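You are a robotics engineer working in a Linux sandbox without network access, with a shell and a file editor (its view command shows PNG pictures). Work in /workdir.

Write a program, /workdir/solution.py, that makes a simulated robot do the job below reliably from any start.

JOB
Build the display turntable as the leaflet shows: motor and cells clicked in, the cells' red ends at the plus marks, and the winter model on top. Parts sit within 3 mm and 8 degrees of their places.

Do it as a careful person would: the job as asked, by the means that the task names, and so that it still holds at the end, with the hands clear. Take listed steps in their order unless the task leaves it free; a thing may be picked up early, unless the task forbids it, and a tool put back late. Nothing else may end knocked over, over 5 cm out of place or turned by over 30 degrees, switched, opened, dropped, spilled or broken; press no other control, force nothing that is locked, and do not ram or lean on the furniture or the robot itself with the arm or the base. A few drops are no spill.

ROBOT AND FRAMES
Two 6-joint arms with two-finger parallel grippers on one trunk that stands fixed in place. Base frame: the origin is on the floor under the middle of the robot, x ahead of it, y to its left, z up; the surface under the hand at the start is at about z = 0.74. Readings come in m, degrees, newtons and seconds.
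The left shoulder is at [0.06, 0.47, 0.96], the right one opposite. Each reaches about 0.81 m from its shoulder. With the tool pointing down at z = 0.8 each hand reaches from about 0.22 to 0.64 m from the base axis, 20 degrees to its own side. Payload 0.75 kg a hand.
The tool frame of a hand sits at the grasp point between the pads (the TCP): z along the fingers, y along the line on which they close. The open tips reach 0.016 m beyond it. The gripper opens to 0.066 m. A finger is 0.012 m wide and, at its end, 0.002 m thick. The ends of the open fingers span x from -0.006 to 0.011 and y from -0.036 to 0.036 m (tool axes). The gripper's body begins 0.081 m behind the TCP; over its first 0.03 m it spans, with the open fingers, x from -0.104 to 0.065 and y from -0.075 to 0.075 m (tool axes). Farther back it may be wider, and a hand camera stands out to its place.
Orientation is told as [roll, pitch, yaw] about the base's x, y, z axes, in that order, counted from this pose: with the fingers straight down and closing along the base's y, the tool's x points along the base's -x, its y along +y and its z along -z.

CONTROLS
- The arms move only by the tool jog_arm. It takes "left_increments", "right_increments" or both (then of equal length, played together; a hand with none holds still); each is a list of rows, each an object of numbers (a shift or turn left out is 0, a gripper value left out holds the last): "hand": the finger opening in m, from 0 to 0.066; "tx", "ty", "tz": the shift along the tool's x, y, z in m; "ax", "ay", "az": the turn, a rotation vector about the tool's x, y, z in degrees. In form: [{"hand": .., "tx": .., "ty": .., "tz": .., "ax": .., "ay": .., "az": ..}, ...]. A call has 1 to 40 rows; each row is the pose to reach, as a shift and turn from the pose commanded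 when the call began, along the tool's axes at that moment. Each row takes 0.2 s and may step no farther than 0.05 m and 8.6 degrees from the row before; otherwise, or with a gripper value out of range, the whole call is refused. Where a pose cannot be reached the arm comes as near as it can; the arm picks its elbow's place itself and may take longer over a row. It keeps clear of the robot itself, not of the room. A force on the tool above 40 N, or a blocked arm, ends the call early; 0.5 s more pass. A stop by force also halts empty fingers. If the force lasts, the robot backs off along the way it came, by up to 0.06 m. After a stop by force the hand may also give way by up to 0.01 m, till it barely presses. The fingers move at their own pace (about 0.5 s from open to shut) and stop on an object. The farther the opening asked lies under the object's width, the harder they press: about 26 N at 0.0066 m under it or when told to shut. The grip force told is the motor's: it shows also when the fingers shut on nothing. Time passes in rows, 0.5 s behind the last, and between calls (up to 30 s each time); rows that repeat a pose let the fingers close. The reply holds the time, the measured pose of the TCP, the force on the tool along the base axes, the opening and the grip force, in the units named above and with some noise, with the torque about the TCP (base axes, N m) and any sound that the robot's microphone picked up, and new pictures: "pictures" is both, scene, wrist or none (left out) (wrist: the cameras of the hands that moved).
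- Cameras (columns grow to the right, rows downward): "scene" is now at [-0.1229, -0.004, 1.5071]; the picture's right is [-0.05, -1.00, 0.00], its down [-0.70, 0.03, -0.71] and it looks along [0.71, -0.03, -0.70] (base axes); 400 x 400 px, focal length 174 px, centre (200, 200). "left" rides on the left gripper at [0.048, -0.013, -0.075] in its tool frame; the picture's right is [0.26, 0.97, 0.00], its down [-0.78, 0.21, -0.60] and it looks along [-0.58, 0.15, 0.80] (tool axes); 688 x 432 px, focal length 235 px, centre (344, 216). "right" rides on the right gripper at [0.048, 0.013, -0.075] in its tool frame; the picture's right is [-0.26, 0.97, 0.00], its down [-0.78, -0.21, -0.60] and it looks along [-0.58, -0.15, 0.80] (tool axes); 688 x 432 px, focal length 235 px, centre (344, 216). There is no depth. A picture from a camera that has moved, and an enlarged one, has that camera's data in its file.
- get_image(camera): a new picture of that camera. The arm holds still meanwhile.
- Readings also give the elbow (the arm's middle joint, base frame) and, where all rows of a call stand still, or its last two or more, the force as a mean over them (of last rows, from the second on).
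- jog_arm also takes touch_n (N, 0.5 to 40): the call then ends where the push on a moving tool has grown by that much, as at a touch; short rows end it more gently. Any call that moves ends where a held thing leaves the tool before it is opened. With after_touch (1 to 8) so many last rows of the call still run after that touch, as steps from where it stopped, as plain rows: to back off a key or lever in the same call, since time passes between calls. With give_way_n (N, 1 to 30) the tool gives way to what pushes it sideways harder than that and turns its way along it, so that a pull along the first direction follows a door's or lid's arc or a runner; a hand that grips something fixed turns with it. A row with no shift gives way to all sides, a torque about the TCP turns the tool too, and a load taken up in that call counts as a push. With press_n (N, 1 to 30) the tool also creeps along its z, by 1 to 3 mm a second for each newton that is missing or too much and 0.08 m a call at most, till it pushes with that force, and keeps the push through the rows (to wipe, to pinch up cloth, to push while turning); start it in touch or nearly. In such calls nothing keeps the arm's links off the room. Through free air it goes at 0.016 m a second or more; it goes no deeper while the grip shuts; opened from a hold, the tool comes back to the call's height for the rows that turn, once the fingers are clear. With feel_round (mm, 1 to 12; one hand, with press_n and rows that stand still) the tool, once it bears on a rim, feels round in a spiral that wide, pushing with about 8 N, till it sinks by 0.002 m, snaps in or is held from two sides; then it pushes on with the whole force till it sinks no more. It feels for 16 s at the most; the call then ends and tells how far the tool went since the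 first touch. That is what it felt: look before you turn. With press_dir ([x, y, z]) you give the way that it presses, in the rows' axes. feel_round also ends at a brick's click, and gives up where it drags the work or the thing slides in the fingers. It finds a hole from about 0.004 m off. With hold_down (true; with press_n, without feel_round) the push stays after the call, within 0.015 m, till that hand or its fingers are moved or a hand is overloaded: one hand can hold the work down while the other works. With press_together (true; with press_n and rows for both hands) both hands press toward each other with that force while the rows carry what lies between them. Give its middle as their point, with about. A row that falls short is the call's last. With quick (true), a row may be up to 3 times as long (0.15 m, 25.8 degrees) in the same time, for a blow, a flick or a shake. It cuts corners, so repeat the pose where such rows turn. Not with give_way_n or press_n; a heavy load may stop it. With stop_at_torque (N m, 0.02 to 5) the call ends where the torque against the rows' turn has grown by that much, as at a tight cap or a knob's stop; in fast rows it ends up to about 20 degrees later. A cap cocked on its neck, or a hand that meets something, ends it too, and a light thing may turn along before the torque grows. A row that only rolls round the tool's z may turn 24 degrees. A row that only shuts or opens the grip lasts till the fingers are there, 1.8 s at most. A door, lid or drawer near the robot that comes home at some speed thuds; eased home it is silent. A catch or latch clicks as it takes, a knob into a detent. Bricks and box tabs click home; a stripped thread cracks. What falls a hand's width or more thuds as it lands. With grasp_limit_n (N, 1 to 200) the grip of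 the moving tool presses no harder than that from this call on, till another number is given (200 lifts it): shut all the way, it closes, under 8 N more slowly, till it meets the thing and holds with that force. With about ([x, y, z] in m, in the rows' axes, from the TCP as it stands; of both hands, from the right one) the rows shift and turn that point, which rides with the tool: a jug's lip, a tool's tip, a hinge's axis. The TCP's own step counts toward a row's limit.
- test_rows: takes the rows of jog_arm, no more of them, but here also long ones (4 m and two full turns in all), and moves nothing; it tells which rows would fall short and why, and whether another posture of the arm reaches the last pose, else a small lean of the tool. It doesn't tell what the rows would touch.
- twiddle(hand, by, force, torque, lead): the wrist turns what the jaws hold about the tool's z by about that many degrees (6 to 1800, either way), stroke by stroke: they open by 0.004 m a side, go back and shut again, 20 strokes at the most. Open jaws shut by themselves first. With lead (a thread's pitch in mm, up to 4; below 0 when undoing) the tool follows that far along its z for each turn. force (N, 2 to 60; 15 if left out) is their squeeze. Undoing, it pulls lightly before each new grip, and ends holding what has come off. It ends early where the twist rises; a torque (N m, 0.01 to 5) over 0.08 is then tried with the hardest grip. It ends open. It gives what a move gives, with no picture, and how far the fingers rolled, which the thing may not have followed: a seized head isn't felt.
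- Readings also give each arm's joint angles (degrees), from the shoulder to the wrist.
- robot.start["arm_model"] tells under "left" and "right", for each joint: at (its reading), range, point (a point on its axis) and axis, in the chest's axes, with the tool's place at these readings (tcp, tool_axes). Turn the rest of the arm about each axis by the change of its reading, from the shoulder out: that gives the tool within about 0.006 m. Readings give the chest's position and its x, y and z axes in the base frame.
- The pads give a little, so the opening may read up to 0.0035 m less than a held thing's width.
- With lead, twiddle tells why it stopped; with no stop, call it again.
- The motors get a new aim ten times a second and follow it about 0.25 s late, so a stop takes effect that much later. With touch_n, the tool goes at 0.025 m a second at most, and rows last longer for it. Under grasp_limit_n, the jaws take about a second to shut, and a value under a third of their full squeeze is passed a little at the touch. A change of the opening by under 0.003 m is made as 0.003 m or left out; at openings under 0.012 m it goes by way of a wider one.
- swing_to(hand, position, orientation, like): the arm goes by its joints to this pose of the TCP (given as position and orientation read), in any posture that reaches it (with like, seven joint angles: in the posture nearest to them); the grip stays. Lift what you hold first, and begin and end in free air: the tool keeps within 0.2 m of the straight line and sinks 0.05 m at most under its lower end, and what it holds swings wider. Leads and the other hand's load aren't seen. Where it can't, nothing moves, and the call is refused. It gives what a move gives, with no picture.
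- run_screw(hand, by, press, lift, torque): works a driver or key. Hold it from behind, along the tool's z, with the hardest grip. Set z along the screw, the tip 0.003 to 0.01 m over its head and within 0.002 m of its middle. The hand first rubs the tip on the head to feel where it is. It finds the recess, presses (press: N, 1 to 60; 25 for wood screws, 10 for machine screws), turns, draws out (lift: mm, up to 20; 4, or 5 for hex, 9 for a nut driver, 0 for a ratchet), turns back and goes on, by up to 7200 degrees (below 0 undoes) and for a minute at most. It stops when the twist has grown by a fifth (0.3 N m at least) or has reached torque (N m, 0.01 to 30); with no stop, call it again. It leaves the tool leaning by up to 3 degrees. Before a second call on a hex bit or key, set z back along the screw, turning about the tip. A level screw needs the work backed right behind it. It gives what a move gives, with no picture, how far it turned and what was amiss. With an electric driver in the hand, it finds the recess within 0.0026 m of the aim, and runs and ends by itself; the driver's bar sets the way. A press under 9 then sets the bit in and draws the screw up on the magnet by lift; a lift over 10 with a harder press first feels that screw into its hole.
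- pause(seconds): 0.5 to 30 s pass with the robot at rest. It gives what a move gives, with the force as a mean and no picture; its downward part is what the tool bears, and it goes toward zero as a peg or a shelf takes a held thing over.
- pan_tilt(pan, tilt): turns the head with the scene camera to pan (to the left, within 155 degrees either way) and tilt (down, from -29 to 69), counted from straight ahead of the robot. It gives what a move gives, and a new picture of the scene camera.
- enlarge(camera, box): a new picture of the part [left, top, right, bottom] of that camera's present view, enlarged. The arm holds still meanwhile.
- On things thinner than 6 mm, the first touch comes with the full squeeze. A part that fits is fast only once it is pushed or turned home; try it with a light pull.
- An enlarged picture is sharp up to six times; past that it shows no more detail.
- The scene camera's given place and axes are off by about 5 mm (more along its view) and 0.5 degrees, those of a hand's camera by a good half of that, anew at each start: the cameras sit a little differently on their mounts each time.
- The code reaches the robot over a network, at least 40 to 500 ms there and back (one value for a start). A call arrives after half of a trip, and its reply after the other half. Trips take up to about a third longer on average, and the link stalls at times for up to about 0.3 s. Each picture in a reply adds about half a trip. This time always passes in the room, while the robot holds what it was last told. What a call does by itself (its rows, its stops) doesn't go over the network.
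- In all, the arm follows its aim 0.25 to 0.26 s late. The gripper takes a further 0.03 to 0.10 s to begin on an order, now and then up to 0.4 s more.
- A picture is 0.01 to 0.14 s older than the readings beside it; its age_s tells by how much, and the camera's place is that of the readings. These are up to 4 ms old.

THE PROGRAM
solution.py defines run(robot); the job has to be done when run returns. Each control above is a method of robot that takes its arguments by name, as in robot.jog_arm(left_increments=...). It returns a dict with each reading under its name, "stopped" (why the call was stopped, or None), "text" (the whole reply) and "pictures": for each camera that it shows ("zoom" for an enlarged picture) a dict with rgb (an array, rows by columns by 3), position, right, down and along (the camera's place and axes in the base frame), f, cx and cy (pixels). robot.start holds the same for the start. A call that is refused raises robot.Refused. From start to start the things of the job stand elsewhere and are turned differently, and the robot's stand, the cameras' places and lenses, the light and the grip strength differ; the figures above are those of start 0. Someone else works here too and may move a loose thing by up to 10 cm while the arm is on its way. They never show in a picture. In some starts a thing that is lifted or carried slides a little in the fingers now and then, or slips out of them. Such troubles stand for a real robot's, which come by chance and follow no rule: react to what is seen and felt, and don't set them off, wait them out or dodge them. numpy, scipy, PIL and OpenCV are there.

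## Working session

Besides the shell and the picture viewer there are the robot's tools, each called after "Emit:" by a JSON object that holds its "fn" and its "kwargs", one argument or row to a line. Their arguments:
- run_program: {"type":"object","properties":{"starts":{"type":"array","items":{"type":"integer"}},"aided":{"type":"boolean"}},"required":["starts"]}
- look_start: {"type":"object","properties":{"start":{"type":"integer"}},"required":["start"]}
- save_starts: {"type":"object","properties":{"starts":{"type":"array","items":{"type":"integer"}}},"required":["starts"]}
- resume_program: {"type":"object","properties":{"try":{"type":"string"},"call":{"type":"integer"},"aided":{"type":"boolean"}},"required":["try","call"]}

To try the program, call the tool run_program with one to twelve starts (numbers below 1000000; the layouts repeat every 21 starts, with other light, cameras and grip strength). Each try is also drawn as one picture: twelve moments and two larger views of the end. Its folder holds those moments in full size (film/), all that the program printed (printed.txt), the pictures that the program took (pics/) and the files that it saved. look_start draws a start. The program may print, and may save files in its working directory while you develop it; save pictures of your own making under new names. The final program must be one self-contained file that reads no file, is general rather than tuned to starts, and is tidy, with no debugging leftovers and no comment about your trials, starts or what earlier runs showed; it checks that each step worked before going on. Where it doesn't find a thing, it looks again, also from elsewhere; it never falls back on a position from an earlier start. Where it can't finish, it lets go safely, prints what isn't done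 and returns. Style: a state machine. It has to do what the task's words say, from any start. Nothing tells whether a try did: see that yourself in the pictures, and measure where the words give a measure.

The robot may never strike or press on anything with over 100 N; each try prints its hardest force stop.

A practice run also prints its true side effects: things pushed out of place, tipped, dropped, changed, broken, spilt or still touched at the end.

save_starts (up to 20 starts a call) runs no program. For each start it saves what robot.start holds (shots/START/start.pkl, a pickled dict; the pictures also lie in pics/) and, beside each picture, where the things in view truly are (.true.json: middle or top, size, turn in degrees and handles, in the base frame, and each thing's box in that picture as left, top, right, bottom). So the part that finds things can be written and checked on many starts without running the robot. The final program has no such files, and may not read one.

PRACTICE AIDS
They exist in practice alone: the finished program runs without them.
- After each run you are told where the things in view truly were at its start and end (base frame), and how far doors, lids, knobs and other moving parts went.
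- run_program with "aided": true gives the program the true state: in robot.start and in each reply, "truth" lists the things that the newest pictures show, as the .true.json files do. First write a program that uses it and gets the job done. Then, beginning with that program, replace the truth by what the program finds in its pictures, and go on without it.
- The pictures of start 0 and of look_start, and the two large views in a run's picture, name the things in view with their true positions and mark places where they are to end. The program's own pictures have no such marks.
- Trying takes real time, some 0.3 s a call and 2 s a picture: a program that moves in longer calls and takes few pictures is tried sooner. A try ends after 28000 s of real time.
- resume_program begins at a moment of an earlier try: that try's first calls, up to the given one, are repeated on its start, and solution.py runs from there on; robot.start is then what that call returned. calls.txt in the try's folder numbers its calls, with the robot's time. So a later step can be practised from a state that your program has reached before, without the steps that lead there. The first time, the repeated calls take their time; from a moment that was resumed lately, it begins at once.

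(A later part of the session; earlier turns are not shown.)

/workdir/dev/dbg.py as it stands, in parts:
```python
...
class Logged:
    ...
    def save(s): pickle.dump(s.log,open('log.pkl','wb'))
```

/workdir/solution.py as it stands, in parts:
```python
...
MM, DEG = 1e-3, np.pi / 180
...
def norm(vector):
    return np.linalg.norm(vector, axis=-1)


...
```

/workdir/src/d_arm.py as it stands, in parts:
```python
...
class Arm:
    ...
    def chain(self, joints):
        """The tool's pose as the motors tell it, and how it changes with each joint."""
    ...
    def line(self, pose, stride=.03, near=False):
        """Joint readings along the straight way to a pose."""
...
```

```bash
cd /workdir; cat src/c_vision.py src/d_arm.py
```

```text
# ---------------------------------------------------------------- pictures

def camera_pose(picture):
    left, _, right = np.linalg.svd(np.array([picture['right'], picture['down'], picture['along']], float).T)
    return frame(picture['position'], left @ right)


def grey_gains(rgb):
    """Channel gains that make the table, which fills most of the picture, neutral."""
    pixels = cv2.blur(rgb, (5, 5))[::4, ::4].reshape(-1, 3) + 1.
    level = pixels.mean(1)
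    pixels = pixels[(level > .6 * np.median(level)) & (pixels.max(1) < 250)]
    return 1 / np.median(pixels / pixels.mean(1, keepdims=True), 0)


class View:
    """A colour-balanced picture and the pose of its camera."""

    def __init__(self, picture, pose, gains):
        self.image = picture['rgb'].astype(np.float32) * gains.astype(np.float32)
        self.f, self.centre = picture['f'], np.array([picture['cx'], picture['cy']]) - .5
        self.size = np.array(self.image.shape[1::-1])
        self.pose, self.screens, self.blurs = pose, [], {}

    def blurred(self, sigma):
        sigma = round(max(.7, sigma) * 2) / 2 + .2
        if sigma not in self.blurs:
            self.blurs[sigma] = cv2.GaussianBlur(self.image, (0, 0), sigma) * max(1, sigma / 1.2)
        return self.blurs[sigma]

    def pixels(self, points):
        """Of points in the camera's axes."""
        return points[..., :2] / np.maximum(points[..., 2:], 1e-3) * self.f + self.centre

    def project(self, points):
        return self.pixels(carry(inverse(self.pose), points))

    def on_level(self, pixel, height):
        ray = self.pose[:3, :3] @ np.r_[(pixel - self.centre) / self.f, 1]
        return self.pose[:3, 3] + ray * (height - self.pose[2, 3]) / ray[2]

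    def scale(self, point):
        """Pixels a metre at that point."""
        return self.f / max(carry(inverse(self.pose), point)[2], .02)

    def inside(self, pixels, margin=0):
        return ((pixels > margin) & (pixels < self.size - 1 - margin)).all(-1)


def sample(image, pixels):
    pixels = pixels.astype(np.float32)
    return cv2.remap(image, pixels[..., 0], pixels[..., 1], cv2.INTER_LINEAR, borderMode=cv2.BORDER_REPLICATE)


class Drawing:
    """What a view should show: for each pixel the inverse depth, the paint and whose surface it is."""

    def __init__(self, view, bodies):
        self.view, size = view, view.size[::-1]
        self.nearness, self.paint, self.owner = np.zeros(size, np.float32), np.zeros(size, np.int8), np.zeros(size, np.int8)
        for shape, pose in view.screens:
            self.draw(shape, pose, 0)
        for shape, pose in bodies:
            self.draw(shape, inverse(view.pose) @ pose, 0)

    def including(self, shape, pose):
        other = Drawing.__new__(Drawing)
        other.view, other.nearness, other.paint, other.owner = self.view, self.nearness.copy(), self.paint.copy(), self.owner.copy()
        other.draw(shape, inverse(self.view.pose) @ pose, 1)
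        return other

    def draw(self, shape, pose, owner):
        view = self.view
        corners, normals = carry(pose, shape.corners), shape.normals @ pose[:3, :3].T
        offsets = (normals * carry(pose, shape.anchors)).sum(1)
        pixels = np.clip(view.pixels(corners), -2e4, 2e4)
        xs, ys = (((np.arange(n) - c) / view.f).astype(np.float32) for n, c in zip(view.size, view.centre))
        for index in np.flatnonzero(offsets < -1e-5):
            face = shape.faces[index]
            outline, depths = pixels[face], corners[face, 2]
            x0, y0 = np.maximum(outline.min(0), 0).astype(int)
            x1, y1 = np.minimum(outline.max(0) + 2, view.size).astype(int)
            if x1 <= x0 or y1 <= y0 or depths.max() < .004:
                continue
            mask = np.zeros((y1 - y0, x1 - x0), np.uint8)
            cv2.fillPoly(mask, [np.round((outline - (x0, y0)) * 16).astype(np.int32)], 1, shift=4)
            a, b, c = normals[index] / offsets[index]
            nearness = np.clip(a * xs[x0:x1] + b * ys[y0:y1, None] + c, 1 / depths.max(), 1 / max(depths.min(), .004))
            window = np.s_[y0:y1, x0:x1]
            mask = (mask > 0) & (nearness > self.nearness[window])
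            self.nearness[window][mask] = nearness[mask]
            self.paint[window][mask], self.owner[window][mask] = shape.paints[index], owner


def contrast_table():
    """For each pair of paints: the colour direction of the step between them, and whether its sign is known."""
    level = COLOURS.mean(1)
    hue = COLOURS - level[:, None]
    step, vivid = hue[None] - hue[:, None], norm(hue) > 25
    coloured = (vivid[None] | vivid[:, None]) & (norm(step) > 20)
    ratio = np.log((level[None] + 1) / (level[:, None] + 1))
    ratio[PAINT['steel']] *= .6
    ratio[:, PAINT['steel']] *= .6
    shaded = ~coloured & (np.abs(ratio) > .6)
    tinted = ~coloured & ~shaded & (norm(step) > 10)
    direction = np.ones(step.shape) / 3 ** .5
    direction[shaded] *= np.sign(ratio[shaded])[:, None]
    direction[coloured], direction[tinted] = unit(step[coloured]), 3 * unit(step[tinted])
    return direction, coloured | shaded | tinted


STEP_COLOUR, STEP_SIGNED = contrast_table()


class Outline:
    """Points on the visible edges of a shape, with the way across each edge and its expected colour step."""

    def __init__(self, backdrop, shape, pose, creases=False, spacing=3.):
        view, drawing = backdrop.view, backdrop.including(shape, pose)
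        pose = inverse(view.pose) @ pose
        corners = carry(pose, shape.corners)
        facing = ((shape.normals @ pose[:3, :3].T) * carry(pose, shape.anchors)).sum(1) < 0
        start, end, one, two = shape.edges.T
        border = (facing[one] != facing[two]) | facing[one] & (shape.paints[one] != shape.paints[two])
        if creases:
            border |= facing[one] & ((shape.normals[one] * shape.normals[two]).sum(1) < .8)
        start, end, one, two = shape.edges[border & (corners[start, 2] > .01) & (corners[end, 2] > .01)].T
        runs = view.pixels(corners[end]) - view.pixels(corners[start])
        totals = np.r_[0, np.cumsum(np.minimum(norm(runs), 2000))]
        marks = np.arange(spacing / 2, totals[-1], spacing)
        edge = np.searchsorted(totals, marks) - 1
        share = ((marks - totals[edge]) / np.diff(totals)[edge])[:, None]
        points = shape.corners[start[edge]] * (1 - share) + shape.corners[end[edge]] * share
        pixels, depth = view.pixels(carry(pose, points)), carry(pose, points)[:, 2]
        across = unit(runs[edge]) @ [[0, 1], [-1, 0]]

        def beside(layer, distance):
            where = np.clip(np.round(pixels + distance * across).astype(int), 0, view.size - 1)
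            return layer[where[:, 1], where[:, 0]]

        own = shape.paints[np.where(facing[one], one, two)[edge]]
        before, after = beside(drawing.paint, -1.6), beside(drawing.paint, 1.6)
        nearness = np.array([beside(drawing.nearness, -1.6), beside(drawing.nearness, 1.6)])
        slack = .5 * MM + 2.5 * depth / view.f
        keep = view.inside(pixels, 4) & (nearness.min(0) * (depth - slack) < 1) & (nearness.max(0) * (depth - 3 * slack) < 1)
        keep &= (before == own) & (beside(drawing.owner, -1.6) > 0) | (after == own) & (beside(drawing.owner, 1.6) > 0)
        keep &= (before == beside(drawing.paint, -2.8)) & (after == beside(drawing.paint, 2.8))
        for distance in (-5, -1.6, 1.6, 5):
            keep &= beside(drawing.paint, distance) != PAINT['hidden']
        if not creases:
            keep &= STEP_SIGNED[before, after]
        self.view, self.points, self.pixels, self.across = view, points[keep], pixels[keep], across[keep]
        self.colour, self.signed = STEP_COLOUR[before, after][keep], STEP_SIGNED[before, after][keep]

    def measure(self, image, reach):
        """Finds each edge in the picture within reach pixels; sets self.found and self.weight."""
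        steps = np.arange(-reach - 1.5, reach + 1.51, .5)
        line = self.pixels[:, None] + steps[:, None] * self.across[:, None]
        along = (self.across @ [[0, 1], [-1, 0]])[:, None]
        profile = (sum(sample(image, line + k * along) for k in (-1, 0, 1)) / 3 * self.colour[:, None]).sum(2)
        slope = profile[:, 2:] - profile[:, :-2]
        slope = np.where(self.signed[:, None], slope, np.abs(slope))
        left, middle, right, steps = slope[:, :-2], slope[:, 1:-1], slope[:, 2:], steps[2:-2]
        peaks = np.where((middle >= left) & (middle >= right), middle, 0)
        best = np.arange(len(peaks)), np.argmax(peaks * np.exp(-.5 * (steps / reach) ** 2), 1)
        bend = np.minimum(left[best] - 2 * middle[best] + right[best], -1e-6)
        offset = steps[best[1]] + np.clip(.25 * (left[best] - right[best]) / bend, -.3, .3)
        self.found = self.pixels + offset[:, None] * self.across
        self.weight = np.clip((peaks[best] - 2) / 8, 0, 1) * np.where(self.signed, 1, .4)

    def misfit(self, pose):
        """The distances to the found edges in pixels, and their derivatives by a nudge of the pose."""
        view, world = self.view, carry(pose, self.points)
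        seen = carry(inverse(view.pose), world)
        slope = np.c_[self.across, -(self.across * seen[:, :2]).sum(1) / seen[:, 2]] * view.f / seen[:, 2:]
        slope = slope @ view.pose[:3, :3].T
        return ((view.pixels(seen) - self.found) * self.across).sum(1), np.c_[np.cross(world - pose[:3, 3], slope), slope]


@dataclass
class Sighting:
    pose: np.ndarray
    score: float
    count: int = 0
    covariance: np.ndarray = None


def fit(backdrop, shape, pose, prior, deviation, blur=0., reaches=(8, 5, 3, 2.5), creases=False):
    """Moves the pose till the shape's edges lie on the picture's; the score is the share that then do."""
    view = backdrop.view
    sigma = blur * view.scale(pose[:3, 3])
    stiffness = np.diag(1 / deviation ** 2)
    for reach in reaches:
        outline = Outline(backdrop, shape, pose, creases and reach < 6)
        if len(outline.points) < 12:
            return Sighting(pose, 0.)
        reach += sigma
        outline.measure(view.blurred(sigma), reach)
        for _ in range(4):
            miss, slope = outline.misfit(pose)
            weight = outline.weight / (1 + (4 * miss / reach) ** 2) / max(1., sigma)
            covariance = np.linalg.inv(slope.T @ (slope * weight[:, None]) + stiffness)
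            pose = nudged(pose, -covariance @ (slope.T @ (weight * miss) + stiffness @ difference(pose, prior)))
    good = (np.abs(outline.misfit(pose)[0]) < 1.2 + .5 * sigma) & (outline.weight > .15)
    worth = np.where(outline.signed, 1, .3)
    return Sighting(pose, good @ worth / worth.sum(), len(good), covariance)


def search(backdrop, shape, poses, radius, blur=0., level=True):
    """Slides the shape's outline over the picture for each pose; gives the best place, moved on its level."""
    view = backdrop.view
    scale = view.scale(poses[0][:3, 3])
    stride = max(1, round(radius * scale / 16))
    image = view.blurred(max(blur * scale, stride, 1))
    slopes = np.concatenate([cv2.Sobel(image, cv2.CV_32F, *order) / 8 for order in ((1, 0), (0, 1))], 2)
    steps = np.arange(-round(radius * scale / stride), round(radius * scale / stride) + 1) * stride
    best = Sighting(poses[0], 0.)
    for pose in poses:
        outline = Outline(backdrop, shape, pose)
        if len(outline.points) < 10:
            continue
        some = np.s_[::len(outline.points) // 250 + 1]
        pixels, across, colour = np.round(outline.pixels[some]).astype(int), outline.across[some], outline.colour[some]
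        columns = np.clip(pixels[:, 0, None, None] + steps, 0, view.size[0] - 1)
        rows = np.clip(pixels[:, 1, None, None] + steps[:, None], 0, view.size[1] - 1)
        local = slopes[rows, columns]
        dx, dy = (np.einsum('nijc,nc->nij', part, colour) for part in (local[..., :3], local[..., 3:]))
        cosine = (dx * across[:, 0, None, None] + dy * across[:, 1, None, None]) / (np.hypot(dx, dy) + 3)
        scores = (cosine * np.abs(cosine)).mean(0)
        row, column = np.unravel_index(scores.argmax(), scores.shape)
        if scores[row, column] > best.score:
            shift = np.array([steps[column], steps[row]])
            place = view.on_level(view.project(pose[:3, 3]) + shift, pose[2, 3]) if level else \
                pose[:3, 3] + view.pose[:3, :2] @ shift / scale
            best = Sighting(frame(place, pose[:3, :3]), scores[row, column])
    return best


# ---------------------------------------------------------------- arms

JOINTS = [0, 1, 3, 4, 5, 6]
TIPS = frame((3.8 * MM, 0, 14.9 * MM))
OPEN = .066


def read_pose(reply, side):
    roll, pitch, yaw = np.radians(reply[side + '_orientation'])
    return frame(reply[side + '_position'], turn(Z * yaw) @ turn(Y * pitch) @ turn(X * roll) @ TOOL_DOWN)


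class Arm:
    """One arm, steered by its joints.  Its poses are those of the grip frame, corrected by the calibration."""

    def __init__(self, robot, side):
        self.robot, self.side, self.sign = robot, side, 1 if side == 'left' else -1
        start, model = robot.start, robot.start['arm_model'][side]
        chest = frame(start['chest position'], np.array(start['chest axes'], float).T)
        self.zero = np.radians(model['at'])[JOINTS]
        self.points = carry(chest, np.array(model['point'])[JOINTS])
        self.axes = unit(np.array(model['axis'])[JOINTS] @ chest[:3, :3].T)
        self.tool = chest @ frame(model['tcp'], turn(turn_vector(np.array(model['tool_axes'], float).T)))
        self.limits = np.clip(np.radians(model['range'])[JOINTS] + [3 * DEG, -3 * DEG],
                              np.radians([[-170], [-45], [20], [-100], [18], [-170]]),
                              np.radians([[170], [66], [155], [100], [115], [170]]))
        self.shoulder = self.points[1]
        self.nominal_mount = inverse(read_pose(start, side)) @ camera_pose(start['pictures'][side])
        self.mount, self.offsets = self.nominal_mount, np.zeros(6)
        self.grip_in_camera = inverse(self.mount) @ TIPS
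        self.gains = grey_gains(start['pictures'][side]['rgb'])
        self.slack = np.radians([[-.2, -1.9, -.8, -.1, -.2, -.15], [.13, -.35, .1, .1, .2, .1]])
        self.take(start)
        self.aim = None

    def chain(self, joints):
        """The tool's pose as the motors tell it, and how it changes with each joint."""
        rotation, shift, axes, points = np.eye(3), np.zeros(3), np.empty((6, 3)), np.empty((6, 3))
        for i in range(6):
            axes[i], points[i] = rotation @ self.axes[i], rotation @ self.points[i] + shift
            rotation = rotation @ turn(self.axes[i] * (joints[i] - self.zero[i]))
            shift = points[i] - rotation @ self.points[i]
        pose = frame(shift, rotation) @ self.tool
        return pose, np.c_[axes, np.cross(axes, pose[:3, 3] - points)].T

    def unchain(self, pose, joints):
        for _ in range(25):
            now, slopes = self.chain(joints)
            miss = difference(pose, now)
            if np.abs(miss).max() < 2e-5:
                return joints
            step = np.linalg.solve(slopes.T @ slopes + 1e-6 * np.eye(6), slopes.T @ miss)
            joints = joints + step / max(1, np.abs(step).max() / .5)
        return None

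    def camera(self, joints):
        return self.chain(joints + self.offsets)[0] @ self.mount

    @property
    def pose(self):
        return self.camera(self.joints) @ self.grip_in_camera

    def solve(self, pose, near=None):
        """The joint readings that give this pose, or None where it is out of easy reach."""
        tool = pose @ inverse(self.mount @ self.grip_in_camera)
        if near is None:
            wrist = tool[:3, 3] - .2 * tool[:3, 2] - self.shoulder
            if norm(wrist) > .62:
                return None
            near = np.radians([0, 30, 80, 0, 70, 0])
            for joint in (0, 5):
                now, slopes = self.chain(near)
                angle = heading(wrist) - heading(now[:3, 3] - self.shoulder) if joint == 0 else \
                    heading(tool[:3, 1]) - heading(now[:3, 1])
                near[joint] += wrapped(angle) * np.sign(slopes[2, joint])
        joints = self.unchain(tool, near + self.offsets)
        if joints is None:
            return None
        joints = wrapped(joints - self.offsets)
        return joints if ((joints > self.limits[:, 0]) & (joints < self.limits[:, 1])).all() else None

    def take(self, reply):
        rough = np.radians(reply[self.side + '_joint angles'])[JOINTS]
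        fine = self.unchain(read_pose(reply, self.side), rough)
        self.joints = rough if fine is None or np.abs(fine - rough).max() > DEG else fine
        self.gap, self.force = reply[self.side + '_finger_gap'], np.array(reply[self.side + '_contact_force'])
        self.reply = reply

    def wait(self, seconds=.5):
        self.take(self.robot.pause(seconds=seconds))

    def swing(self, joints):
        """An absolute move, after which the commanded pose is known."""
        tool = self.chain(joints)[0]
        r = tool[:3, :3] @ TOOL_DOWN.T
        angles = np.degrees([np.arctan2(r[2, 1], r[2, 2]), -np.arcsin(r[2, 0]), np.arctan2(r[1, 0], r[0, 0])])
        self.take(self.robot.swing_to(hand=self.side, position=tool[:3, 3].tolist(), orientation=angles.tolist(),
                                      like=np.insert(np.degrees(joints), 2, 0).tolist()))
        self.aim = None if self.reply['stopped'] else joints

    def command(self, aims, gap=None, **options):
        """Plays joint aims as rows."""
        if self.aim is None:
            self.swing(self.joints + self.slack.mean(0))
        dense, last = [], self.aim
        for aim in aims:
            change = difference(self.chain(aim)[0], self.chain(last)[0])
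            count = int(max(norm(change[:3]) / (7.5 * DEG), norm(change[3:]) / .045)) + 1
            dense += list(np.linspace(last, aim, count + 1)[1:])
            last = aim
        for first in range(0, len(dense), 40):
            origin, rows = inverse(self.chain(self.aim)[0]), []
            for aim in dense[first:first + 40]:
                step = origin @ self.chain(aim)[0]
                values = np.r_[step[:3, 3], np.degrees(turn_vector(step[:3, :3]))].tolist()
                rows.append(dict(zip(('tx', 'ty', 'tz', 'ax', 'ay', 'az'), values), **({} if gap is None else {'hand': gap})))
            self.take(self.robot.jog_arm(**{self.side + '_increments': rows}, **options))
            self.aim = aim
            if self.reply['stopped'] or 'out of reach' in self.reply['text']:
                self.aim = None
                raise Trouble(f"the {self.side} arm was stopped: {self.reply['stopped']}")

    def follow(self, path, gap=None, learn=True):
        """Moves through joint readings, each joint led by the lag that its friction needs that way."""
        if self.aim is None:
            self.swing(self.joints + self.slack.mean(0))
        lag, last, start, aims = self.aim - self.joints, self.joints, self.joints, []
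        for joints in path:
            step = joints - last
            way = np.where(np.abs(step) > .02 * DEG, np.sign(step), 0)
            lag = np.where(way > 0, self.slack[1], np.where(way < 0, self.slack[0], lag))
            aims.append(joints + lag)
            last = joints
        self.command(aims, gap)
        if learn:
            lag, moved = self.aim - self.joints, (self.joints - start) * way > .03 * DEG
            for row, sign in enumerate((-1, 1)):
                telling = (way == sign) & (moved | ((lag - self.slack[row]) * sign > 0))
                self.slack[row] += .7 * np.where(telling, lag - self.slack[row], 0)

    def line(self, pose, stride=.03, near=False):
        """Joint readings along the straight way to a pose."""
        goal = self.solve(pose, self.joints if near else None)
        if goal is None:
            raise Trouble(f'a place is out of the {self.side} arm\'s reach')
        start = self.pose[:3, 3]
        count = int(max(norm(pose[:3, 3] - start) / stride, np.abs(goal - self.joints).max() / (6.5 * DEG))) + 1
        path = []
        for share in np.arange(1, count) / count:
            joints = self.joints + share * (goal - self.joints)
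            facing = (self.camera(joints) @ self.grip_in_camera)[:3, :3]
            straight = self.solve(frame(start + share * (pose[:3, 3] - start), facing), joints)
            path.append(joints if straight is None else straight)
        return path + [goal]

    def move(self, pose, gap=None, stride=.03, learn=True):
        self.follow(self.line(pose, stride), gap, learn)

    def settle(self, pose, within=.4 * MM, tries=8):
        """Corrects till the fingers stand at the pose; the height may be off twice as far."""
        for _ in range(tries):
            miss = difference(pose, self.pose)
            if norm(miss[3:] * (1, 1, .5)) < within and norm(miss[:3]) < .7 * DEG:
                return True
            self.move(pose, stride=.008)
        return False

    def grip(self, gap, **options):
        self.command([self.aim], gap, **options)

    def look(self, at=None, zoom=1.):
        """A new picture of the hand's camera, enlarged round a point."""
        if at is None:
            picture = self.robot.get_image(camera=self.side)['pictures'][self.side]
        else:
            whole = View(self.robot.start['pictures'][self.side], self.camera(self.joints), self.gains)
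            half = whole.size / zoom / 2
            middle = np.clip(whole.project(at), half, whole.size - half)
            picture = self.robot.enlarge(camera=self.side, box=np.r_[middle - half, middle + half].tolist())['pictures']['zoom']
        joints = self.unchain(camera_pose(picture) @ inverse(self.nominal_mount), self.joints)
        self.joints = self.joints if joints is None else joints
        view = View(picture, self.camera(self.joints), self.gains)
        view.screens = [(hand_shape(self.gap), self.grip_in_camera)]
        return view


class Calibration:
    """A Kalman filter over both arms' joint offsets and camera mounts, the base's place and the table's height."""

    def __init__(self, arms, table):
        self.arms, self.mounts = arms, [arm.mount for arm in arms]
        self.state = np.r_[np.zeros(27), table]
        arm = np.r_[np.array([1.5, .6, .6, 2.5, 2.5, 2.5]) * DEG, spread(.3, 1.2)]
        self.covariance = np.diag(np.r_[arm, arm, 0, 0, 0, 2 * MM] ** 2)
        self.drift = np.diag(np.r_[np.tile(np.r_[np.full(6, .02 * DEG), spread(.01, .03)], 2), np.zeros(4)] ** 2)

    @property
    def table(self):
        return self.state[27]

    @staticmethod
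    def base_in(state):
        return flat(state[24], state[25], state[27] + FLOOR, state[26])

    @property
    def base(self):
        return self.base_in(self.state)

    def base_moved(self, pose):
        self.state[24:27] = pose[0, 3], pose[1, 3], heading(pose[:3, 0])
        self.covariance[24:27], self.covariance[:, 24:27] = 0, 0
        self.covariance[24:27, 24:27] = np.diag([.05, .05, .3]) ** 2

    def update(self, arm, view, sighting):
        """Takes in one sight of the base; gives how surprising it was."""
        index, base_in_camera = self.arms.index(arm), inverse(view.pose) @ sighting.pose
        axes = np.kron(np.eye(2), view.pose[:3, :3])
        noise = np.diag(spread(.12, .3) ** 2) + 2 * axes.T @ sighting.covariance @ axes

        def miss(state):
            own = state[12 * index:12 * index + 12]
            camera = arm.chain(arm.joints + own[:6])[0] @ nudged(self.mounts[index], own[6:])
            return difference(inverse(camera) @ self.base_in(state), base_in_camera)

        covariance, state = self.covariance + self.drift, self.state
        for _ in range(3):
            slopes = np.array([(miss(state + step) - miss(state - step)) / 2e-3 for step in np.eye(28) * 1e-3]).T
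            innovation = slopes @ (state - self.state) - miss(state)
            doubt = np.linalg.inv(slopes @ covariance @ slopes.T + noise)
            gain = covariance @ slopes.T @ doubt
            state = self.state + gain @ innovation
        surprise = np.sqrt(innovation @ doubt @ innovation)
        if surprise < 8:
            self.state, self.covariance = state, covariance - gain @ slopes @ covariance
            for each, mount, own in zip(self.arms, self.mounts, state[:24].reshape(2, 12)):
                each.offsets, each.mount = own[:6], nudged(mount, own[6:])
        return surprise
```

```bash
cd /workdir; cat dev/dbg.py dev/x1.py dev/x2.py
```

```text
# ---- development only
import pickle
np.set_printoptions(suppress=True, linewidth=200, precision=2)
def show(p): return '[%s | %s]' % (' '.join('%.1f' % v for v in p[:3,3]*1e3), ' '.join('%.1f' % v for v in np.degrees(turn_vector(p[:3,:3]))))
def d6(d): return 'mm[%s] deg[%s]' % (' '.join('%.2f' % v for v in d[3:]*1e3), ' '.join('%.1f' % v for v in np.degrees(d[:3])))
def overlay(view, bodies, sc=1., g=.7, screens=False):
    im = np.clip(255*(np.clip(view.image,0,255)/255.)**g,0,255).astype(np.uint8); im = cv2.resize(im, None, fx=sc, fy=sc, interpolation=cv2.INTER_CUBIC)
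    for b,(shape,pose) in enumerate(bodies):
        o = Outline(Drawing(view, [x for i,x in enumerate(bodies) if i!=b]), shape, pose, True, 4.)
        for u,s in zip(o.pixels,o.signed): cv2.circle(im, tuple(np.round(((u+.5)*sc-.5)*8).astype(int)), 6, ((0,255,0) if b%2==0 else (255,255,0)) if s else (0,200,255), -1, cv2.LINE_AA, 3)
    if screens:
        m = cv2.resize((Drawing(view, []).paint==PAINT['hidden']).astype(np.uint8), im.shape[1::-1], interpolation=cv2.INTER_NEAREST)
        im[(cv2.dilate(m,np.ones((2,2)))-m)>0]=(255,0,255)
    return im
def tile(name, ims, cols=3):
    h=max(i.shape[0] for i in ims); w=max(i.shape[1] for i in ims); rows=-(-len(ims)//cols)
    A=np.zeros((h*rows,w*cols,3),np.uint8)
    for k,i in enumerate(ims): A[k//cols*h:k//cols*h+i.shape[0],k%cols*w:k%cols*w+i.shape[1]]=i
    cv2.imwrite(name,A[...,::-1])
class Logged:
    def __init__(s,robot): s.robot=robot; s.start=robot.start; s.Refused=robot.Refused; s.log=[]
    def __getattr__(s,name):
        def call(**k):
            r=getattr(s.robot,name)(**k); s.log.append((name,k,{a:b for a,b in r.items() if a!='pictures'})); return r
        return call
    def save(s): pickle.dump(s.log,open('log.pkl','wb'))
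import time
SH=dict(cell=cell_shape(),roller=roller_shape(),motor=motor_shape(),small=gear_shape(16.2,6.5,3.1,'yellow'),large=gear_shape(27.3,8.5,4.15,'white'),platter=platter_shape(),base=base_shape())
NAME=dict(cell='green cell',roller='orange roller',motor='small motor',small='small gear',large='large gear',platter='turntable platter',base='turntable base',model='mounted winter model')
REST=dict(cell=7,roller=9); TIP=dict(cell=-4,roller=-4,motor=9,small=7,large=7,platter=24,base=28,model=25); WIDTH=dict(cell=14,roller=18,motor=24,small=13,large=17,platter=36,base=8,model=50); BLUR=dict(small=.7*MM,large=.7*MM,motor=.6*MM)
def toolR(yaw,pitch=0,roll=0): return turn(Z*yaw)@turn(X*roll)@turn(-Y*pitch)@TOOL_DOWN
class Exp:
    def __init__(s,robot):
        s.r=robot; s.L,s.R=s.arms=[Arm(robot,h) for h in ('left','right')]; s.n=0; s.placed=[]; s.t0=time.time()
        for a in s.arms: a.swing(a.solve(s.parkpose(a)))
        s.truth=robot.pan_tilt(pan=0,tilt=48)['truth']+robot.start['truth']
    def parkpose(s,a): return frame((.28,.5*a.sign,1.03),TOOL_DOWN)
    def park(s,a): s.travel(a,s.parkpose(a))
    def save(s,view,bodies,tag,screens=False):
        s.n+=1; cv2.imwrite('o%03d_%s.jpg'%(s.n,tag),overlay(view,bodies,screens=screens)[...,::-1]); 
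        pickle.dump((view.image.clip(0,255).astype(np.uint8),view.f,view.centre,view.pose,[p for _,p in bodies],[p for _,p in view.screens]),open('v%03d_%s.pkl'%(s.n,tag),'wb'))
    def where(s,kind,i=0):
        t=[t for t in s.truth if t['name']==NAME[kind]][i]
        return flat(t['centre'][0],t['centre'][1],.746 if kind=='base' else .74+REST.get(kind,0)*MM,t['yaw']*DEG)
    def travel(s,a,pose,z=.86,gap=None):
        z=max(z,pose[2,3]); p=a.pose
        if p[2,3]<z-.01: a.move(shifted(p,Z*(z-p[2,3])+unit(a.shoulder*[1,1,0]-p[:3,3]*[1,1,0])*.002))
        a.move(shifted(pose,Z*(z-pose[2,3])),gap)
        if z>pose[2,3]+.002: a.move(pose)
    def reach(s,a,place,yaw):
        for pitch in range(0,46,3):
            d=unit((np.array(place)-a.shoulder)*[1,1,0]); p=frame(place,turn(np.cross(d,Z)*pitch*DEG)@toolR(yaw))
            if a.solve(shifted(p,d*.012)) is not None: return p
    def calibrate(s):
        B=s.where('base')
        for a in s.arms:
            s.travel(a,frame((.33,.25*a.sign,.92),toolR(-a.sign*.5)),gap=OPEN); v=a.look(); v.screens=[]; bd=Drawing(v,[]); fs=fingertips_shape(a.gap); g0=v.pose@a.grip_in_camera
            s1=fit(bd,fs,search(bd,fs,[g0],.012,level=False).pose,g0,spread(.1,3),reaches=(8,6,4,3,2.5)); s.save(v,[(fs,s1.pose)],'fingers')
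            a.grip_in_camera=inverse(v.pose)@s1.pose; a.mount=TIPS@inverse(a.grip_in_camera); print('fingers',s1.score,show(a.nominal_mount@a.grip_in_camera)); s.park(a)
        s.cal=Calibration(s.arms,.74); s.cal.base_moved(B)
        for a in s.arms:
            B=s.cal.base; rad=heading(B[:3,3]-a.shoulder)
            for k,(dy,back,h) in enumerate(((0,.06,.11),(80,.03,.10),(-80,.03,.10),(160,0,.11),(0,.14,.09))):
                yaw=rad+dy*DEG; s.travel(a,s.reach(a,B[:3,3]+Z*h-turn(Z*rad)@X*back,yaw)); s.sight(a,k==0)
            s.park(a)
    def sight(s,a,wide=False,held=None,tag='base',yaws=(0,)):
        v=a.look(); B=s.cal.base; others=[(sh,B@p) for sh,p in s.placed]+([(held[0],a.pose@held[1])] if held else [])
        bd=Drawing(v,others); s0=search(bd,SH['base'],[B@flat(0,0,0,y*DEG) for y in ((-6,0,6) if wide else yaws)],.04 if wide else .012); s1=fit(bd,SH['base'],s0.pose,s0.pose,spread(5,15))
        print('  base',a.side,'%.2f %.2f'%(s0.score,s1.score),s1.count,d6(difference(s1.pose,B)),'surprise %.1f'%s.cal.update(a,v,s1))
        rel=inverse(v.pose)@s1.pose
        if held: s.save(v,[(SH['base'],s1.pose),others[-1]],tag)
        return a.camera(a.joints)@rel
    def locate(s,a,kind,pose,radius,zoom):
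        v=a.look(pose[:3,3],zoom); bd=Drawing(v,[]); bl=BLUR.get(kind,0)
        s0=search(bd,SH[kind],[pose],radius,bl); s1=fit(bd,SH[kind],s0.pose,pose,spread([1,1,20 if kind in REST else .1],[20,20,1]),bl,creases=kind in('motor','roller'))
        print('  locate',kind,'%.2f %.2f'%(s0.score,s1.score),s1.count,d6(difference(s1.pose,pose))); s.save(v,[(SH[kind],s1.pose)],kind)
        return s1.pose
    def inhand(s,a,kind,rel):
        pose=a.pose@rel; v=a.look(pose[:3,3],1 if kind=='platter' else 2.2); pose=a.pose@rel; bd=Drawing(v,[]); bl=BLUR.get(kind,0)
        s1=fit(bd,SH[kind],pose,pose,spread(3,2),bl,creases=kind in('motor','roller')); new=inverse(a.pose)@s1.pose
        print('  inhand',kind,'%.2f'%s1.score,s1.count,d6(difference(new,rel)),'gap',a.gap); s.save(v,[(SH[kind],s1.pose)],'held'+kind,True)
        return new
    def report(s,a,target,tag=''):
        print('   ',tag,d6(difference(a.pose,target)),'lag',np.degrees(a.aim-a.joints) if a.aim is not None else None,'F',a.force,'gap',a.gap)
    def lower(s,a,target,way,steps,gap=None,quiet=False):
        for h in steps:
            t=shifted(target,-way*h*MM); a.follow(a.line(t,.005),gap,learn=h>2)
            if not quiet: s.report(a,t,'h%g'%h)
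    def pick(s,a,kind,pose,R,i=0):
        g=frame(pose[:3,3]+Z*TIP[kind]*MM,R); rel=inverse(pose)@g; way=R[:,2]
        s.travel(a,shifted(g,-way*.055),gap=OPEN)
        if kind=='base': pose=s.sight(a)
        elif kind!='model': pose=s.locate(a,kind,pose,.015,2 if kind!='platter' else 1)
        g=frame(carry(pose,rel[:3,3]),turn(Z*wrapped(heading(pose[:3,0])-heading((g@inverse(rel))[:3,0])))@R); rel=inverse(pose)@g
        a.settle(shifted(g,-way*.03),1*MM)
        if kind not in ('base','model'): pose=s.locate(a,kind,pose,.004,2.5 if kind!='platter' else 1); g=frame(carry(pose,rel[:3,3]),g[:3,:3])
        s.lower(a,g,way,(20,10,4,0),min(OPEN,(WIDTH[kind]+9)*MM))
        before=a.pose; a.grip(0.); s.report(a,g,'gripped'); rel=inverse(a.pose)@pose; rel[1,3]=0
        return rel
    def sound(s,a): return [l for l in a.reply['text'].split('\n') if not l.split(':')[0] in a.reply and l.strip()]
    def put(s,a,kind,rel,pose):
        g=pose@inverse(rel); s.lower(a,g,-Z,(10,4,1,-1.5)); a.grip(min(OPEN,(WIDTH[kind]+8)*MM)); s.report(a,g,'opened'); a.move(shifted(g,-g[:3,2]*.04),stride=.01)
    def hover(s,a,kind,rel,seat,h):
        s.travel(a,shifted(s.cal.base@seat@inverse(rel),Z*(h+.01)),z=.83)
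        for k in range(2):
            rel=s.inhand(a,kind,rel); B=s.sight(a,held=(SH[kind],rel)); g=B@seat@inverse(rel)
            ok=a.settle(shifted(g,Z*h)); s.report(a,shifted(g,Z*h),'settled %s'%ok)
        return rel,g
    def press(s,a,g,forces):
        for f in forces:
            a.take(s.r.jog_arm(**{a.side+'_increments':[dict(tz=0.)]*10},press_n=f,press_dir=(a.pose[:3,:3].T@-Z).tolist())); a.aim=None
            s.report(a,g,'pressed %g'%f); print('      ',a.reply['stopped'],s.sound(a),a.reply['time_s'])
def run(robot):
    robot=Logged(robot); s=Exp(robot); a=s.L; rec=[]
    def note(tag): rec.append((tag,a.aim.copy(),a.joints.copy(),a.reply['time_s'],a.force.copy()))
    q0=a.solve(frame((.36,.06,.86),toolR(-.5))); a.swing(q0); note('swing')
    for t in (.5,.5,1,2,4): a.wait(t); note('wait')
    for j in (1,2,4):
        for sg,n in ((1,10),(-1,20),(1,12)):
            for i in range(n):
                a.command([a.aim+np.eye(6)[j]*sg*DEG*(.25 if j==1 else .16)]); note('ramp%d'%j)
            a.wait(1); note('wait')
    for i in range(6):
        for sg in (-1,1):
            a.command([a.aim+np.eye(6)[1]*sg*DEG*2.2]); note('jump'); a.wait(.5); note('wait')
    for i in range(3):
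        for q in (a.solve(frame((.45,.4,.95),toolR(2.))),a.solve(frame((.3,.3,.85),toolR(-2.))),q0+np.radians([1,-3,2,1,2,1])): a.command([q]); note('far')
        a.command(list(np.linspace(a.aim,q0,8))); note('back')
    print(a.reply['text']); print(a.reply.keys())
    pickle.dump(rec,open('rec.pkl','wb')); robot.save()
```

```bash
cd /workdir; python3 - <<'E'
import re
p='src/d_arm.py'; s=open(p).read()
old=s[s.index("        dense, last = [], self.aim\n"):s.index("        for first in range(0, len(dense), 40):")]
new='''        dense, last = [], self.aim
        for aim in aims:
            speeds = np.array([self.chain(joints)[1] @ (aim - last) for joints in np.linspace(last, aim, 3)])
            count = int(max(norm(speeds[:, :3]).max() / (7.5 * DEG), norm(speeds[:, 3:]).max() / .044)) + 1
            dense += list(np.linspace(last, aim, count + 1)[1:])
            last = aim
'''
s=s.replace(old,new); open(p,'w').write(s)
p='dev/x2.py'; s=open(p).read()
s=s.replace("    for i in range(3):\n        for q in","    pickle.dump(rec,open('rec.pkl','wb')); print(a.reply['text']); print(a.reply.keys())\n    for i in range(3):\n        for q in")
s=s.replace("    print(a.reply['text']); print(a.reply.keys())\n    pickle.dump(rec,open('rec.pkl','wb')); robot.save()","    pickle.dump(rec,open('rec.pkl','wb')); robot.save()")
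open(p,'w').write(s)
E
cat src/[a-d]_*.py dev/dbg.py dev/x1.py dev/x2.py > solution.py; tail -8 solution.py
```

```text
    for i in range(6):
        for sg in (-1,1):
            a.command([a.aim+np.eye(6)[1]*sg*DEG*2.2]); note('jump'); a.wait(.5); note('wait')
    pickle.dump(rec,open('rec.pkl','wb')); print(a.reply['text']); print(a.reply.keys())
    for i in range(3):
        for q in (a.solve(frame((.45,.4,.95),toolR(2.))),a.solve(frame((.3,.3,.85),toolR(-2.))),q0+np.radians([1,-3,2,1,2,1])): a.command([q]); note('far')
        a.command(list(np.linspace(a.aim,q0,8))); note('back')
    pickle.dump(rec,open('rec.pkl','wb')); robot.save()
```

Emit:
{"fn": "run_program", "kwargs": {
  "starts": [4],
  "aided": true
}}

```text
start 4: the program ran to its end; ended at 221 s after 180 calls; force stops 0; side effects: none; picture: runs/012_start4/film.png
truly, at the start (base frame, m): turntable base middle [0.468, -0.015, 0.768], turned -93.0 degrees; small gear middle [0.308, 0.149, 0.746], turned 175.0 degrees; large gear middle [0.569, 0.156, 0.746], turned -113.0 degrees; orange roller middle [0.527, 0.371, 0.749], turned -109.0 degrees; orange roller middle [0.554, 0.302, 0.749], turned -84.0 degrees; orange roller middle [0.681, 0.179, 0.749], turned -161.0 degrees; turntable platter middle [0.577, -0.265, 0.758], turned 166.0 degrees; mounted winter model middle [0.371, -0.353, 0.766], turned 89.0 degrees; small motor middle [0.433, 0.155, 0.752], turned -20.0 degrees; green cell middle [0.442, 0.292, 0.75], turned -4.0 degrees; green cell middle [0.475, 0.207, 0.747], turned -146.0 degrees; cell rest middle [0.496, 0.285, 0.745], turned -90.0 degrees; roller rest middle [0.606, 0.285, 0.744], turned -90.0 degrees
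truly, at the end (base frame, m): turntable base middle [0.468, -0.015, 0.768], turned -93.0 degrees; small gear middle [0.308, 0.149, 0.746], turned 175.0 degrees; large gear middle [0.569, 0.156, 0.746], turned -113.0 degrees; orange roller middle [0.527, 0.371, 0.749], turned -109.0 degrees; orange roller middle [0.554, 0.302, 0.749], turned -84.0 degrees; orange roller middle [0.681, 0.179, 0.749], turned -161.0 degrees; turntable platter middle [0.577, -0.265, 0.758], turned 166.0 degrees; mounted winter model middle [0.371, -0.353, 0.766], turned 89.0 degrees; small motor middle [0.433, 0.155, 0.752], turned -20.0 degrees; green cell middle [0.442, 0.292, 0.75], turned -4.0 degrees; green cell middle [0.475, 0.207, 0.747], turned -146.0 degrees; cell rest middle [0.496, 0.285, 0.745], turned -90.0 degrees; roller rest middle [0.606, 0.285, 0.744], turned -90.0 degrees
time_s: 169.6
left_position: [0.3599, 0.0627, 0.8651]
left_orientation: [0.7, 1.7, -28.8]
left_contact_force: [-1.6, 0.0, 1.3]
left_mean force: [-0.35, 0.87, 1.49]
left_wrist_torque: [0.05, 0.01, -0.04]
left_finger_gap: 0.066
left_gripper_force: 0.0
left_joint angles: [53.6, 37.2, 0.0, 71.9, 0.1, 72.8, 24.8]
left_elbow: [0.196, 0.2859, 1.163]
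right_position: [0.2826, -0.5, 1.0416]
right_orientation: [0.0, 0.6, 0.1]
right_contact_force: [-0.1, -0.3, -0.3]
right_mean force: [0.06, 0.33, 0.12]
right_wrist_torque: [0.01, 0.0, 0.0]
right_finger_gap: 0.066
right_gripper_force: 0.1
right_joint angles: [-7.6, -25.0, 0.0, 118.0, -0.1, 87.7, -7.8]
right_elbow: [-0.0118, -0.46, 1.2569]
chest position: [0.0001, 0.0001, 0.9599]
chest axes: [[1.0, 0.0, 0.0], [0.0, 1.0, 0.0], [0.0, 0.0, 1.0]]
head pan, tilt: [0.0, 48.0]
dict_keys(['stopped', 'text', 'time_s', 'left_position', 'left_orientation', 'left_contact_force', 'left_mean force', 'left_wrist_torque', 'left_finger_gap', 'left_gripper_force', 'left_joint angles', 'left_elbow', 'right_position', 'right_orientation', 'right_contact_force', 'right_mean force', 'right_wrist_torque', 'right_finger_gap', 'right_gripper_force', 'right_joint angles', 'right_elbow', 'chest position', 'chest axes', 'head pan, tilt', 'truth', 'pictures'])
```

```bash
cd /workdir; cat > dev/an12.py <<'E'
import pickle,numpy as np
np.set_printoptions(suppress=True,linewidth=200,precision=2)
rec=pickle.load(open('runs/012_start4/rec.pkl','rb'))
a0=rec[0][1]
last=None
for tag,aim,q,t,F in rec:
    j=int(tag[-1]) if tag[:4]=='ramp' else None
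    if j is not None:
        if last!=tag: print(); print(tag,end=' ')
        print('%.2f/%.2f'%(np.degrees(aim-a0)[j],np.degrees(aim-q)[j]),end=' ')
    else: print('\n%-5s %.1f'%(tag,t),'aim',np.degrees(aim-a0),'lag',np.degrees(aim-q),end='')
    last=tag
E
python3 dev/an12.py
```

```text
swing 7.2 aim [0. 0. 0. 0. 0. 0.] lag [-0.29 -0.26 -1.01  0.18 -0.26 -0.19]
wait  8.3 aim [0. 0. 0. 0. 0. 0.] lag [-0.19 -0.46 -0.7   0.09 -0.32 -0.16]
wait  9.5 aim [0. 0. 0. 0. 0. 0.] lag [-0.2  -0.44 -0.7   0.13 -0.24 -0.18]
wait  11.2 aim [0. 0. 0. 0. 0. 0.] lag [-0.2  -0.49 -0.59  0.13 -0.3  -0.18]
wait  13.8 aim [0. 0. 0. 0. 0. 0.] lag [-0.23 -0.49 -0.6   0.17 -0.2  -0.22]
wait  18.5 aim [0. 0. 0. 0. 0. 0.] lag [-0.08 -0.58 -0.45  0.08 -0.22 -0.05]
ramp1 0.25/-0.34 0.50/-0.14 0.75/-0.45 1.00/-0.27 1.25/-0.21 1.50/-0.10 1.75/-0.43 2.00/-0.25 2.25/-0.14 2.50/-0.27 
wait  28.9 aim [0.  2.5 0.  0.  0.  0. ] lag [-0.01 -0.32 -0.59  0.01 -0.13  0.08]
ramp1 2.25/-0.52 2.00/-0.83 1.75/-1.06 1.50/-1.33 1.25/-1.53 1.00/-1.72 0.75/-1.95 0.50/-2.30 0.25/-2.32 0.00/-2.04 -0.25/-2.27 -0.50/-1.90 -0.75/-2.09 -1.00/-2.02 -1.25/-1.99 -1.50/-2.17 -1.75/-2.36 -2.00/-2.20 -2.25/-2.22 -2.50/-2.08 
wait  48.3 aim [ 0.  -2.5  0.   0.   0.   0. ] lag [-0.04 -2.08 -0.31 -0.05  0.02  0.13]
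ramp1 -2.25/-1.67 -2.00/-1.41 -1.75/-1.19 -1.50/-0.96 -1.25/-0.71 -1.00/-0.53 -0.75/-0.36 -0.50/-0.28 -0.25/-0.31 0.00/-0.40 0.25/-0.41 0.50/-0.49 
wait  60.4 aim [0.  0.5 0.  0.  0.  0. ] lag [-0.03 -0.48 -0.47  0.04  0.1   0.02]
ramp2 0.16/-0.20 0.32/-0.13 0.48/-0.18 0.64/-0.03 0.80/0.18 0.96/0.23 1.12/0.40 1.28/0.26 1.44/0.33 1.60/0.06 
wait  71.0 aim [0.  0.5 1.6 0.  0.  0. ] lag [-0.   -0.93 -0.04 -0.   -0.02  0.08]
ramp2 1.44/-0.18 1.28/0.03 1.12/0.14 0.96/-0.11 0.80/-0.24 0.64/-0.33 0.48/-0.28 0.32/-0.39 0.16/-0.55 0.00/-0.67 -0.16/-0.15 -0.32/-0.08 -0.48/-0.19 -0.64/-0.29 -0.80/-0.48 -0.96/-0.49 -1.12/-0.49 -1.28/-0.61 -1.44/-0.45 -1.60/-0.61 
wait  90.3 aim [ 0.   0.5 -1.6  0.   0.   0. ] lag [ 0.04 -0.94 -0.6  -0.03 -0.1   0.2 ]
ramp2 -1.44/-0.33 -1.28/-0.22 -1.12/-0.52 -0.96/-0.49 -0.80/-0.43 -0.64/-0.27 -0.48/-0.32 -0.32/-0.43 -0.16/-0.36 0.00/-0.17 0.16/-0.01 0.32/0.02 
wait  102.7 aim [0.   0.5  0.32 0.   0.   0.  ] lag [ 0.07 -0.95 -0.02 -0.13 -0.14  0.18]
ramp4 0.16/-0.17 0.32/0.19 0.48/-0.27 0.64/-0.11 0.80/0.05 0.96/-0.05 1.12/-0.14 1.28/0.02 1.44/0.19 1.60/-0.12 
wait  113.2 aim [0.   0.5  0.32 0.   1.6  0.  ] lag [ 0.07 -1.01 -0.13 -0.07 -0.16  0.19]
ramp4 1.44/-0.49 1.28/-0.59 1.12/-0.37 0.96/-0.53 0.80/-0.72 0.64/-0.29 0.48/-0.45 0.32/-0.60 0.16/-0.44 0.00/-0.58 -0.16/-0.06 -0.32/-0.25 -0.48/-0.43 -0.64/-0.23 -0.80/-0.22 -0.96/-0.41 -1.12/-0.17 -1.28/-0.30 -1.44/-0.16 -1.60/-0.18 
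wait  132.5 aim [ 0.    0.5   0.32  0.   -1.6   0.  ] lag [ 0.07 -1.09 -0.18 -0.07 -0.14  0.15]
ramp4 -1.44/0.05 -1.28/0.39 -1.12/0.40 -0.96/0.42 -0.80/-0.23 -0.64/-0.11 -0.48/0.01 -0.32/0.30 -0.16/-0.08 0.00/0.05 0.16/0.21 0.32/0.31 
wait  144.8 aim [0.   0.5  0.32 0.   0.32 0.  ] lag [ 0.09 -1.   -0.48  0.03  0.29  0.25]
jump  145.7 aim [ 0.   -1.7   0.32  0.    0.32  0.  ] lag [ 0.06 -2.35 -0.42  0.06 -0.07  0.2 ]
wait  146.9 aim [ 0.   -1.7   0.32  0.    0.32  0.  ] lag [ 0.09 -2.31 -0.39 -0.03 -0.1   0.27]
jump  147.7 aim [0.   0.5  0.32 0.   0.32 0.  ] lag [ 0.06 -0.59 -0.45  0.07 -0.06  0.21]
wait  148.9 aim [0.   0.5  0.32 0.   0.32 0.  ] lag [ 0.06 -0.63 -0.4   0.07 -0.07  0.21]
jump  149.8 aim [ 0.   -1.7   0.32  0.    0.32  0.  ] lag [ 0.08 -2.4  -0.37  0.06 -0.07  0.23]
wait  150.9 aim [ 0.   -1.7   0.32  0.    0.32  0.  ] lag [ 0.09 -2.42 -0.23  0.06 -0.19  0.23]
jump  151.8 aim [0.   0.5  0.32 0.   0.32 0.  ] lag [ 0.05 -0.39 -0.22  0.07 -0.26  0.2 ]
wait  153.0 aim [0.   0.5  0.32 0.   0.32 0.  ] lag [ 0.02 -0.45 -0.26  0.07 -0.17  0.17]
jump  153.8 aim [ 0.   -1.7   0.32  0.    0.32  0.  ] lag [ 0.02 -2.37 -0.11 -0.08 -0.42  0.21]
wait  155.1 aim [ 0.   -1.7   0.32  0.    0.32  0.  ] lag [ 0.03 -2.29 -0.16 -0.13 -0.31  0.23]
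jump  155.9 aim [0.   0.5  0.32 0.   0.32 0.  ] lag [ 0.01 -0.26 -0.29 -0.14 -0.02  0.12]
wait  157.1 aim [0.   0.5  0.32 0.   0.32 0.  ] lag [ 0.   -0.37 -0.18 -0.08 -0.15  0.09]
jump  158.0 aim [ 0.   -1.7   0.32  0.    0.32  0.  ] lag [-0.02 -2.42 -0.27 -0.07 -0.44  0.17]
wait  159.2 aim [ 0.   -1.7   0.32  0.    0.32  0.  ] lag [-0.03 -1.98 -0.11 -0.05 -0.27  0.14]
jump  160.0 aim [0.   0.5  0.32 0.   0.32 0.  ] lag [ 0.03 -0.4  -0.33 -0.12 -0.06  0.23]
wait  161.2 aim [0.   0.5  0.32 0.   0.32 0.  ] lag [ 0.02 -0.51 -0.23 -0.07 -0.19  0.21]
jump  162.1 aim [ 0.   -1.7   0.32  0.    0.32  0.  ] lag [-0.01 -2.   -0.18 -0.06  0.04  0.16]
wait  163.3 aim [ 0.   -1.7   0.32  0.    0.32  0.  ] lag [-0.01 -1.98 -0.17 -0.06  0.01  0.16]
jump  164.2 aim [0.   0.5  0.32 0.   0.32 0.  ] lag [ 0.   -0.33 -0.26 -0.04 -0.02  0.17]
wait  165.3 aim [0.   0.5  0.32 0.   0.32 0.  ] lag [ 0.01 -0.39 -0.21 -0.08 -0.09  0.2 ]
jump  166.4 aim [ 0.   -1.7   0.32  0.    0.32  0.  ] lag [-0.04 -2.22 -0.14 -0.04 -0.45  0.14]
wait  167.6 aim [ 0.   -1.7   0.32  0.    0.32  0.  ] lag [-0.04 -1.92 -0.2  -0.01 -0.15  0.12]
jump  168.4 aim [0.   0.5  0.32 0.   0.32 0.  ] lag [ 0.   -0.27 -0.19 -0.04 -0.15  0.17]
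wait  169.6 aim [0.   0.5  0.32 0.   0.32 0.  ] lag [ 0.02 -0.32 -0.19 -0.08 -0.18  0.21]
far   174.2 aim [-43.89 -27.43  25.62   0.02   1.75  99.35] lag [-0.42 -1.8   0.52  0.03 -0.08 -0.35]
far   181.1 aim [ -17.55  -35.15   57.66   -0.08  -22.54 -103.45] lag [ 0.15 -1.42  0.15  0.04 -0.06 -0.37]
far   184.2 aim [ 1. -3.  2.  1.  2.  1.] lag [-0.12 -0.29 -1.06  0.33  0.34  0.43]
back  186.5 aim [0. 0. 0. 0. 0. 0.] lag [-0.17 -0.8  -0.09 -0.2  -0.9  -0.35]
far   191.2 aim [-43.89 -27.43  25.62   0.02   1.75  99.35] lag [-0.08 -1.39 -0.18  0.1   0.3   0.07]
far   198.0 aim [ -17.55  -35.15   57.66   -0.08  -22.54 -103.45] lag [-0.15 -0.93 -0.04  0.06 -0.27 -0.58]
far   201.1 aim [ 1. -3.  2.  1.  2.  1.] lag [-0.07 -0.37 -1.09  0.09  0.44  0.25]
back  203.4 aim [0. 0. 0. 0. 0. 0.] lag [-0.08 -0.81 -0.16 -0.33 -0.64 -0.12]
far   208.1 aim [-43.89 -27.43  25.62   0.02   1.75  99.35] lag [-0.17 -1.74  0.12  0.05  0.26  0.2 ]
far   215.1 aim [ -17.55  -35.15   57.66   -0.08  -22.54 -103.45] lag [ 0.07 -1.26  0.22 -0.09 -0.27 -0.26]
far   218.2 aim [ 1. -3.  2.  1.  2.  1.] lag [-0.13 -0.48 -1.07  0.14  0.61  0.28]
back  220.4 aim [0. 0. 0. 0. 0. 0.] lag [-0.15 -0.33 -0.96 -0.16  0.26 -0.25]
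```

```bash
cd /workdir; cat > dev/an12.py <<'E'
import pickle,numpy as np
import matplotlib; matplotlib.use('Agg'); import matplotlib.pyplot as plt
rec=pickle.load(open('runs/012_start4/rec.pkl','rb'))[:-12]
a0=rec[0][1]
A=np.degrees([r[1]-a0 for r in rec]); Q=np.degrees([r[2]-a0 for r in rec])
f,ax=plt.subplots(6,1,figsize=(15,11))
for j in range(6): ax[j].plot(A[:,j],'k-',lw=.5); ax[j].plot(Q[:,j],'r.-'); ax[j].grid()
plt.tight_layout(); plt.savefig('pics/id.png',dpi=90)
E
python3 dev/an12.py || echo nompl
```

```text
nomplTraceback (most recent call last):
  File "/workdir/dev/an12.py", line 2, in <module>
    import matplotlib; matplotlib.use('Agg'); import matplotlib.pyplot as plt
    ^^^^^^^^^^^^^^^^^
ModuleNotFoundError: No module named 'matplotlib'
```

```bash
cd /workdir; cat > dev/plot.py <<'E'
import numpy as np,cv2
def plot(name,panels,w=1400,h=170):
    out=[]
    for title,series in panels:
        im=np.full((h,w,3),255,np.uint8); allv=np.concatenate([np.asarray(s,float) for s in series]); lo,hi=np.nanmin(allv),np.nanmax(allv); hi=max(hi,lo+1e-6)
        step=10**np.floor(np.log10(hi-lo)); step=step/2 if (hi-lo)/step<4 else step
        y=lambda v:int(h-8-(v-lo)/(hi-lo)*(h-16))
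        for g in np.arange(np.ceil(lo/step),np.floor(hi/step)+1)*step:
            cv2.line(im,(40,y(g)),(w,y(g)),(220,220,220)); cv2.putText(im,'%g'%round(g,4),(0,y(g)+4),0,.35,(0,0,0))
        for s,c in zip(series,((0,0,0),(0,0,255),(255,0,0),(0,150,0),(200,0,200))):
            P=[(int(45+i*(w-50)/max(1,len(s)-1)),y(v)) for i,v in enumerate(s)]
            cv2.polylines(im,[np.array(P)],False,c,1,cv2.LINE_AA)
            for p in P: cv2.circle(im,p,2,c,-1)
        cv2.putText(im,title,(50,14),0,.45,(0,0,0)); im[-1]=0; out.append(im)
    cv2.imwrite(name,np.vstack(out))
E
cat > dev/an12.py <<'E'
import pickle,numpy as np
from plot import plot
rec=pickle.load(open('runs/012_start4/rec.pkl','rb'))[:-12]
a0=rec[0][1]
A=np.degrees([r[1]-a0 for r in rec]); Q=np.degrees([r[2]-a0 for r in rec])
plot('pics/id.png',[('j%d'%j,[A[:,j],Q[:,j]]) for j in range(6)])
E
python3 dev/an12.py
```

```text
(no output)
```

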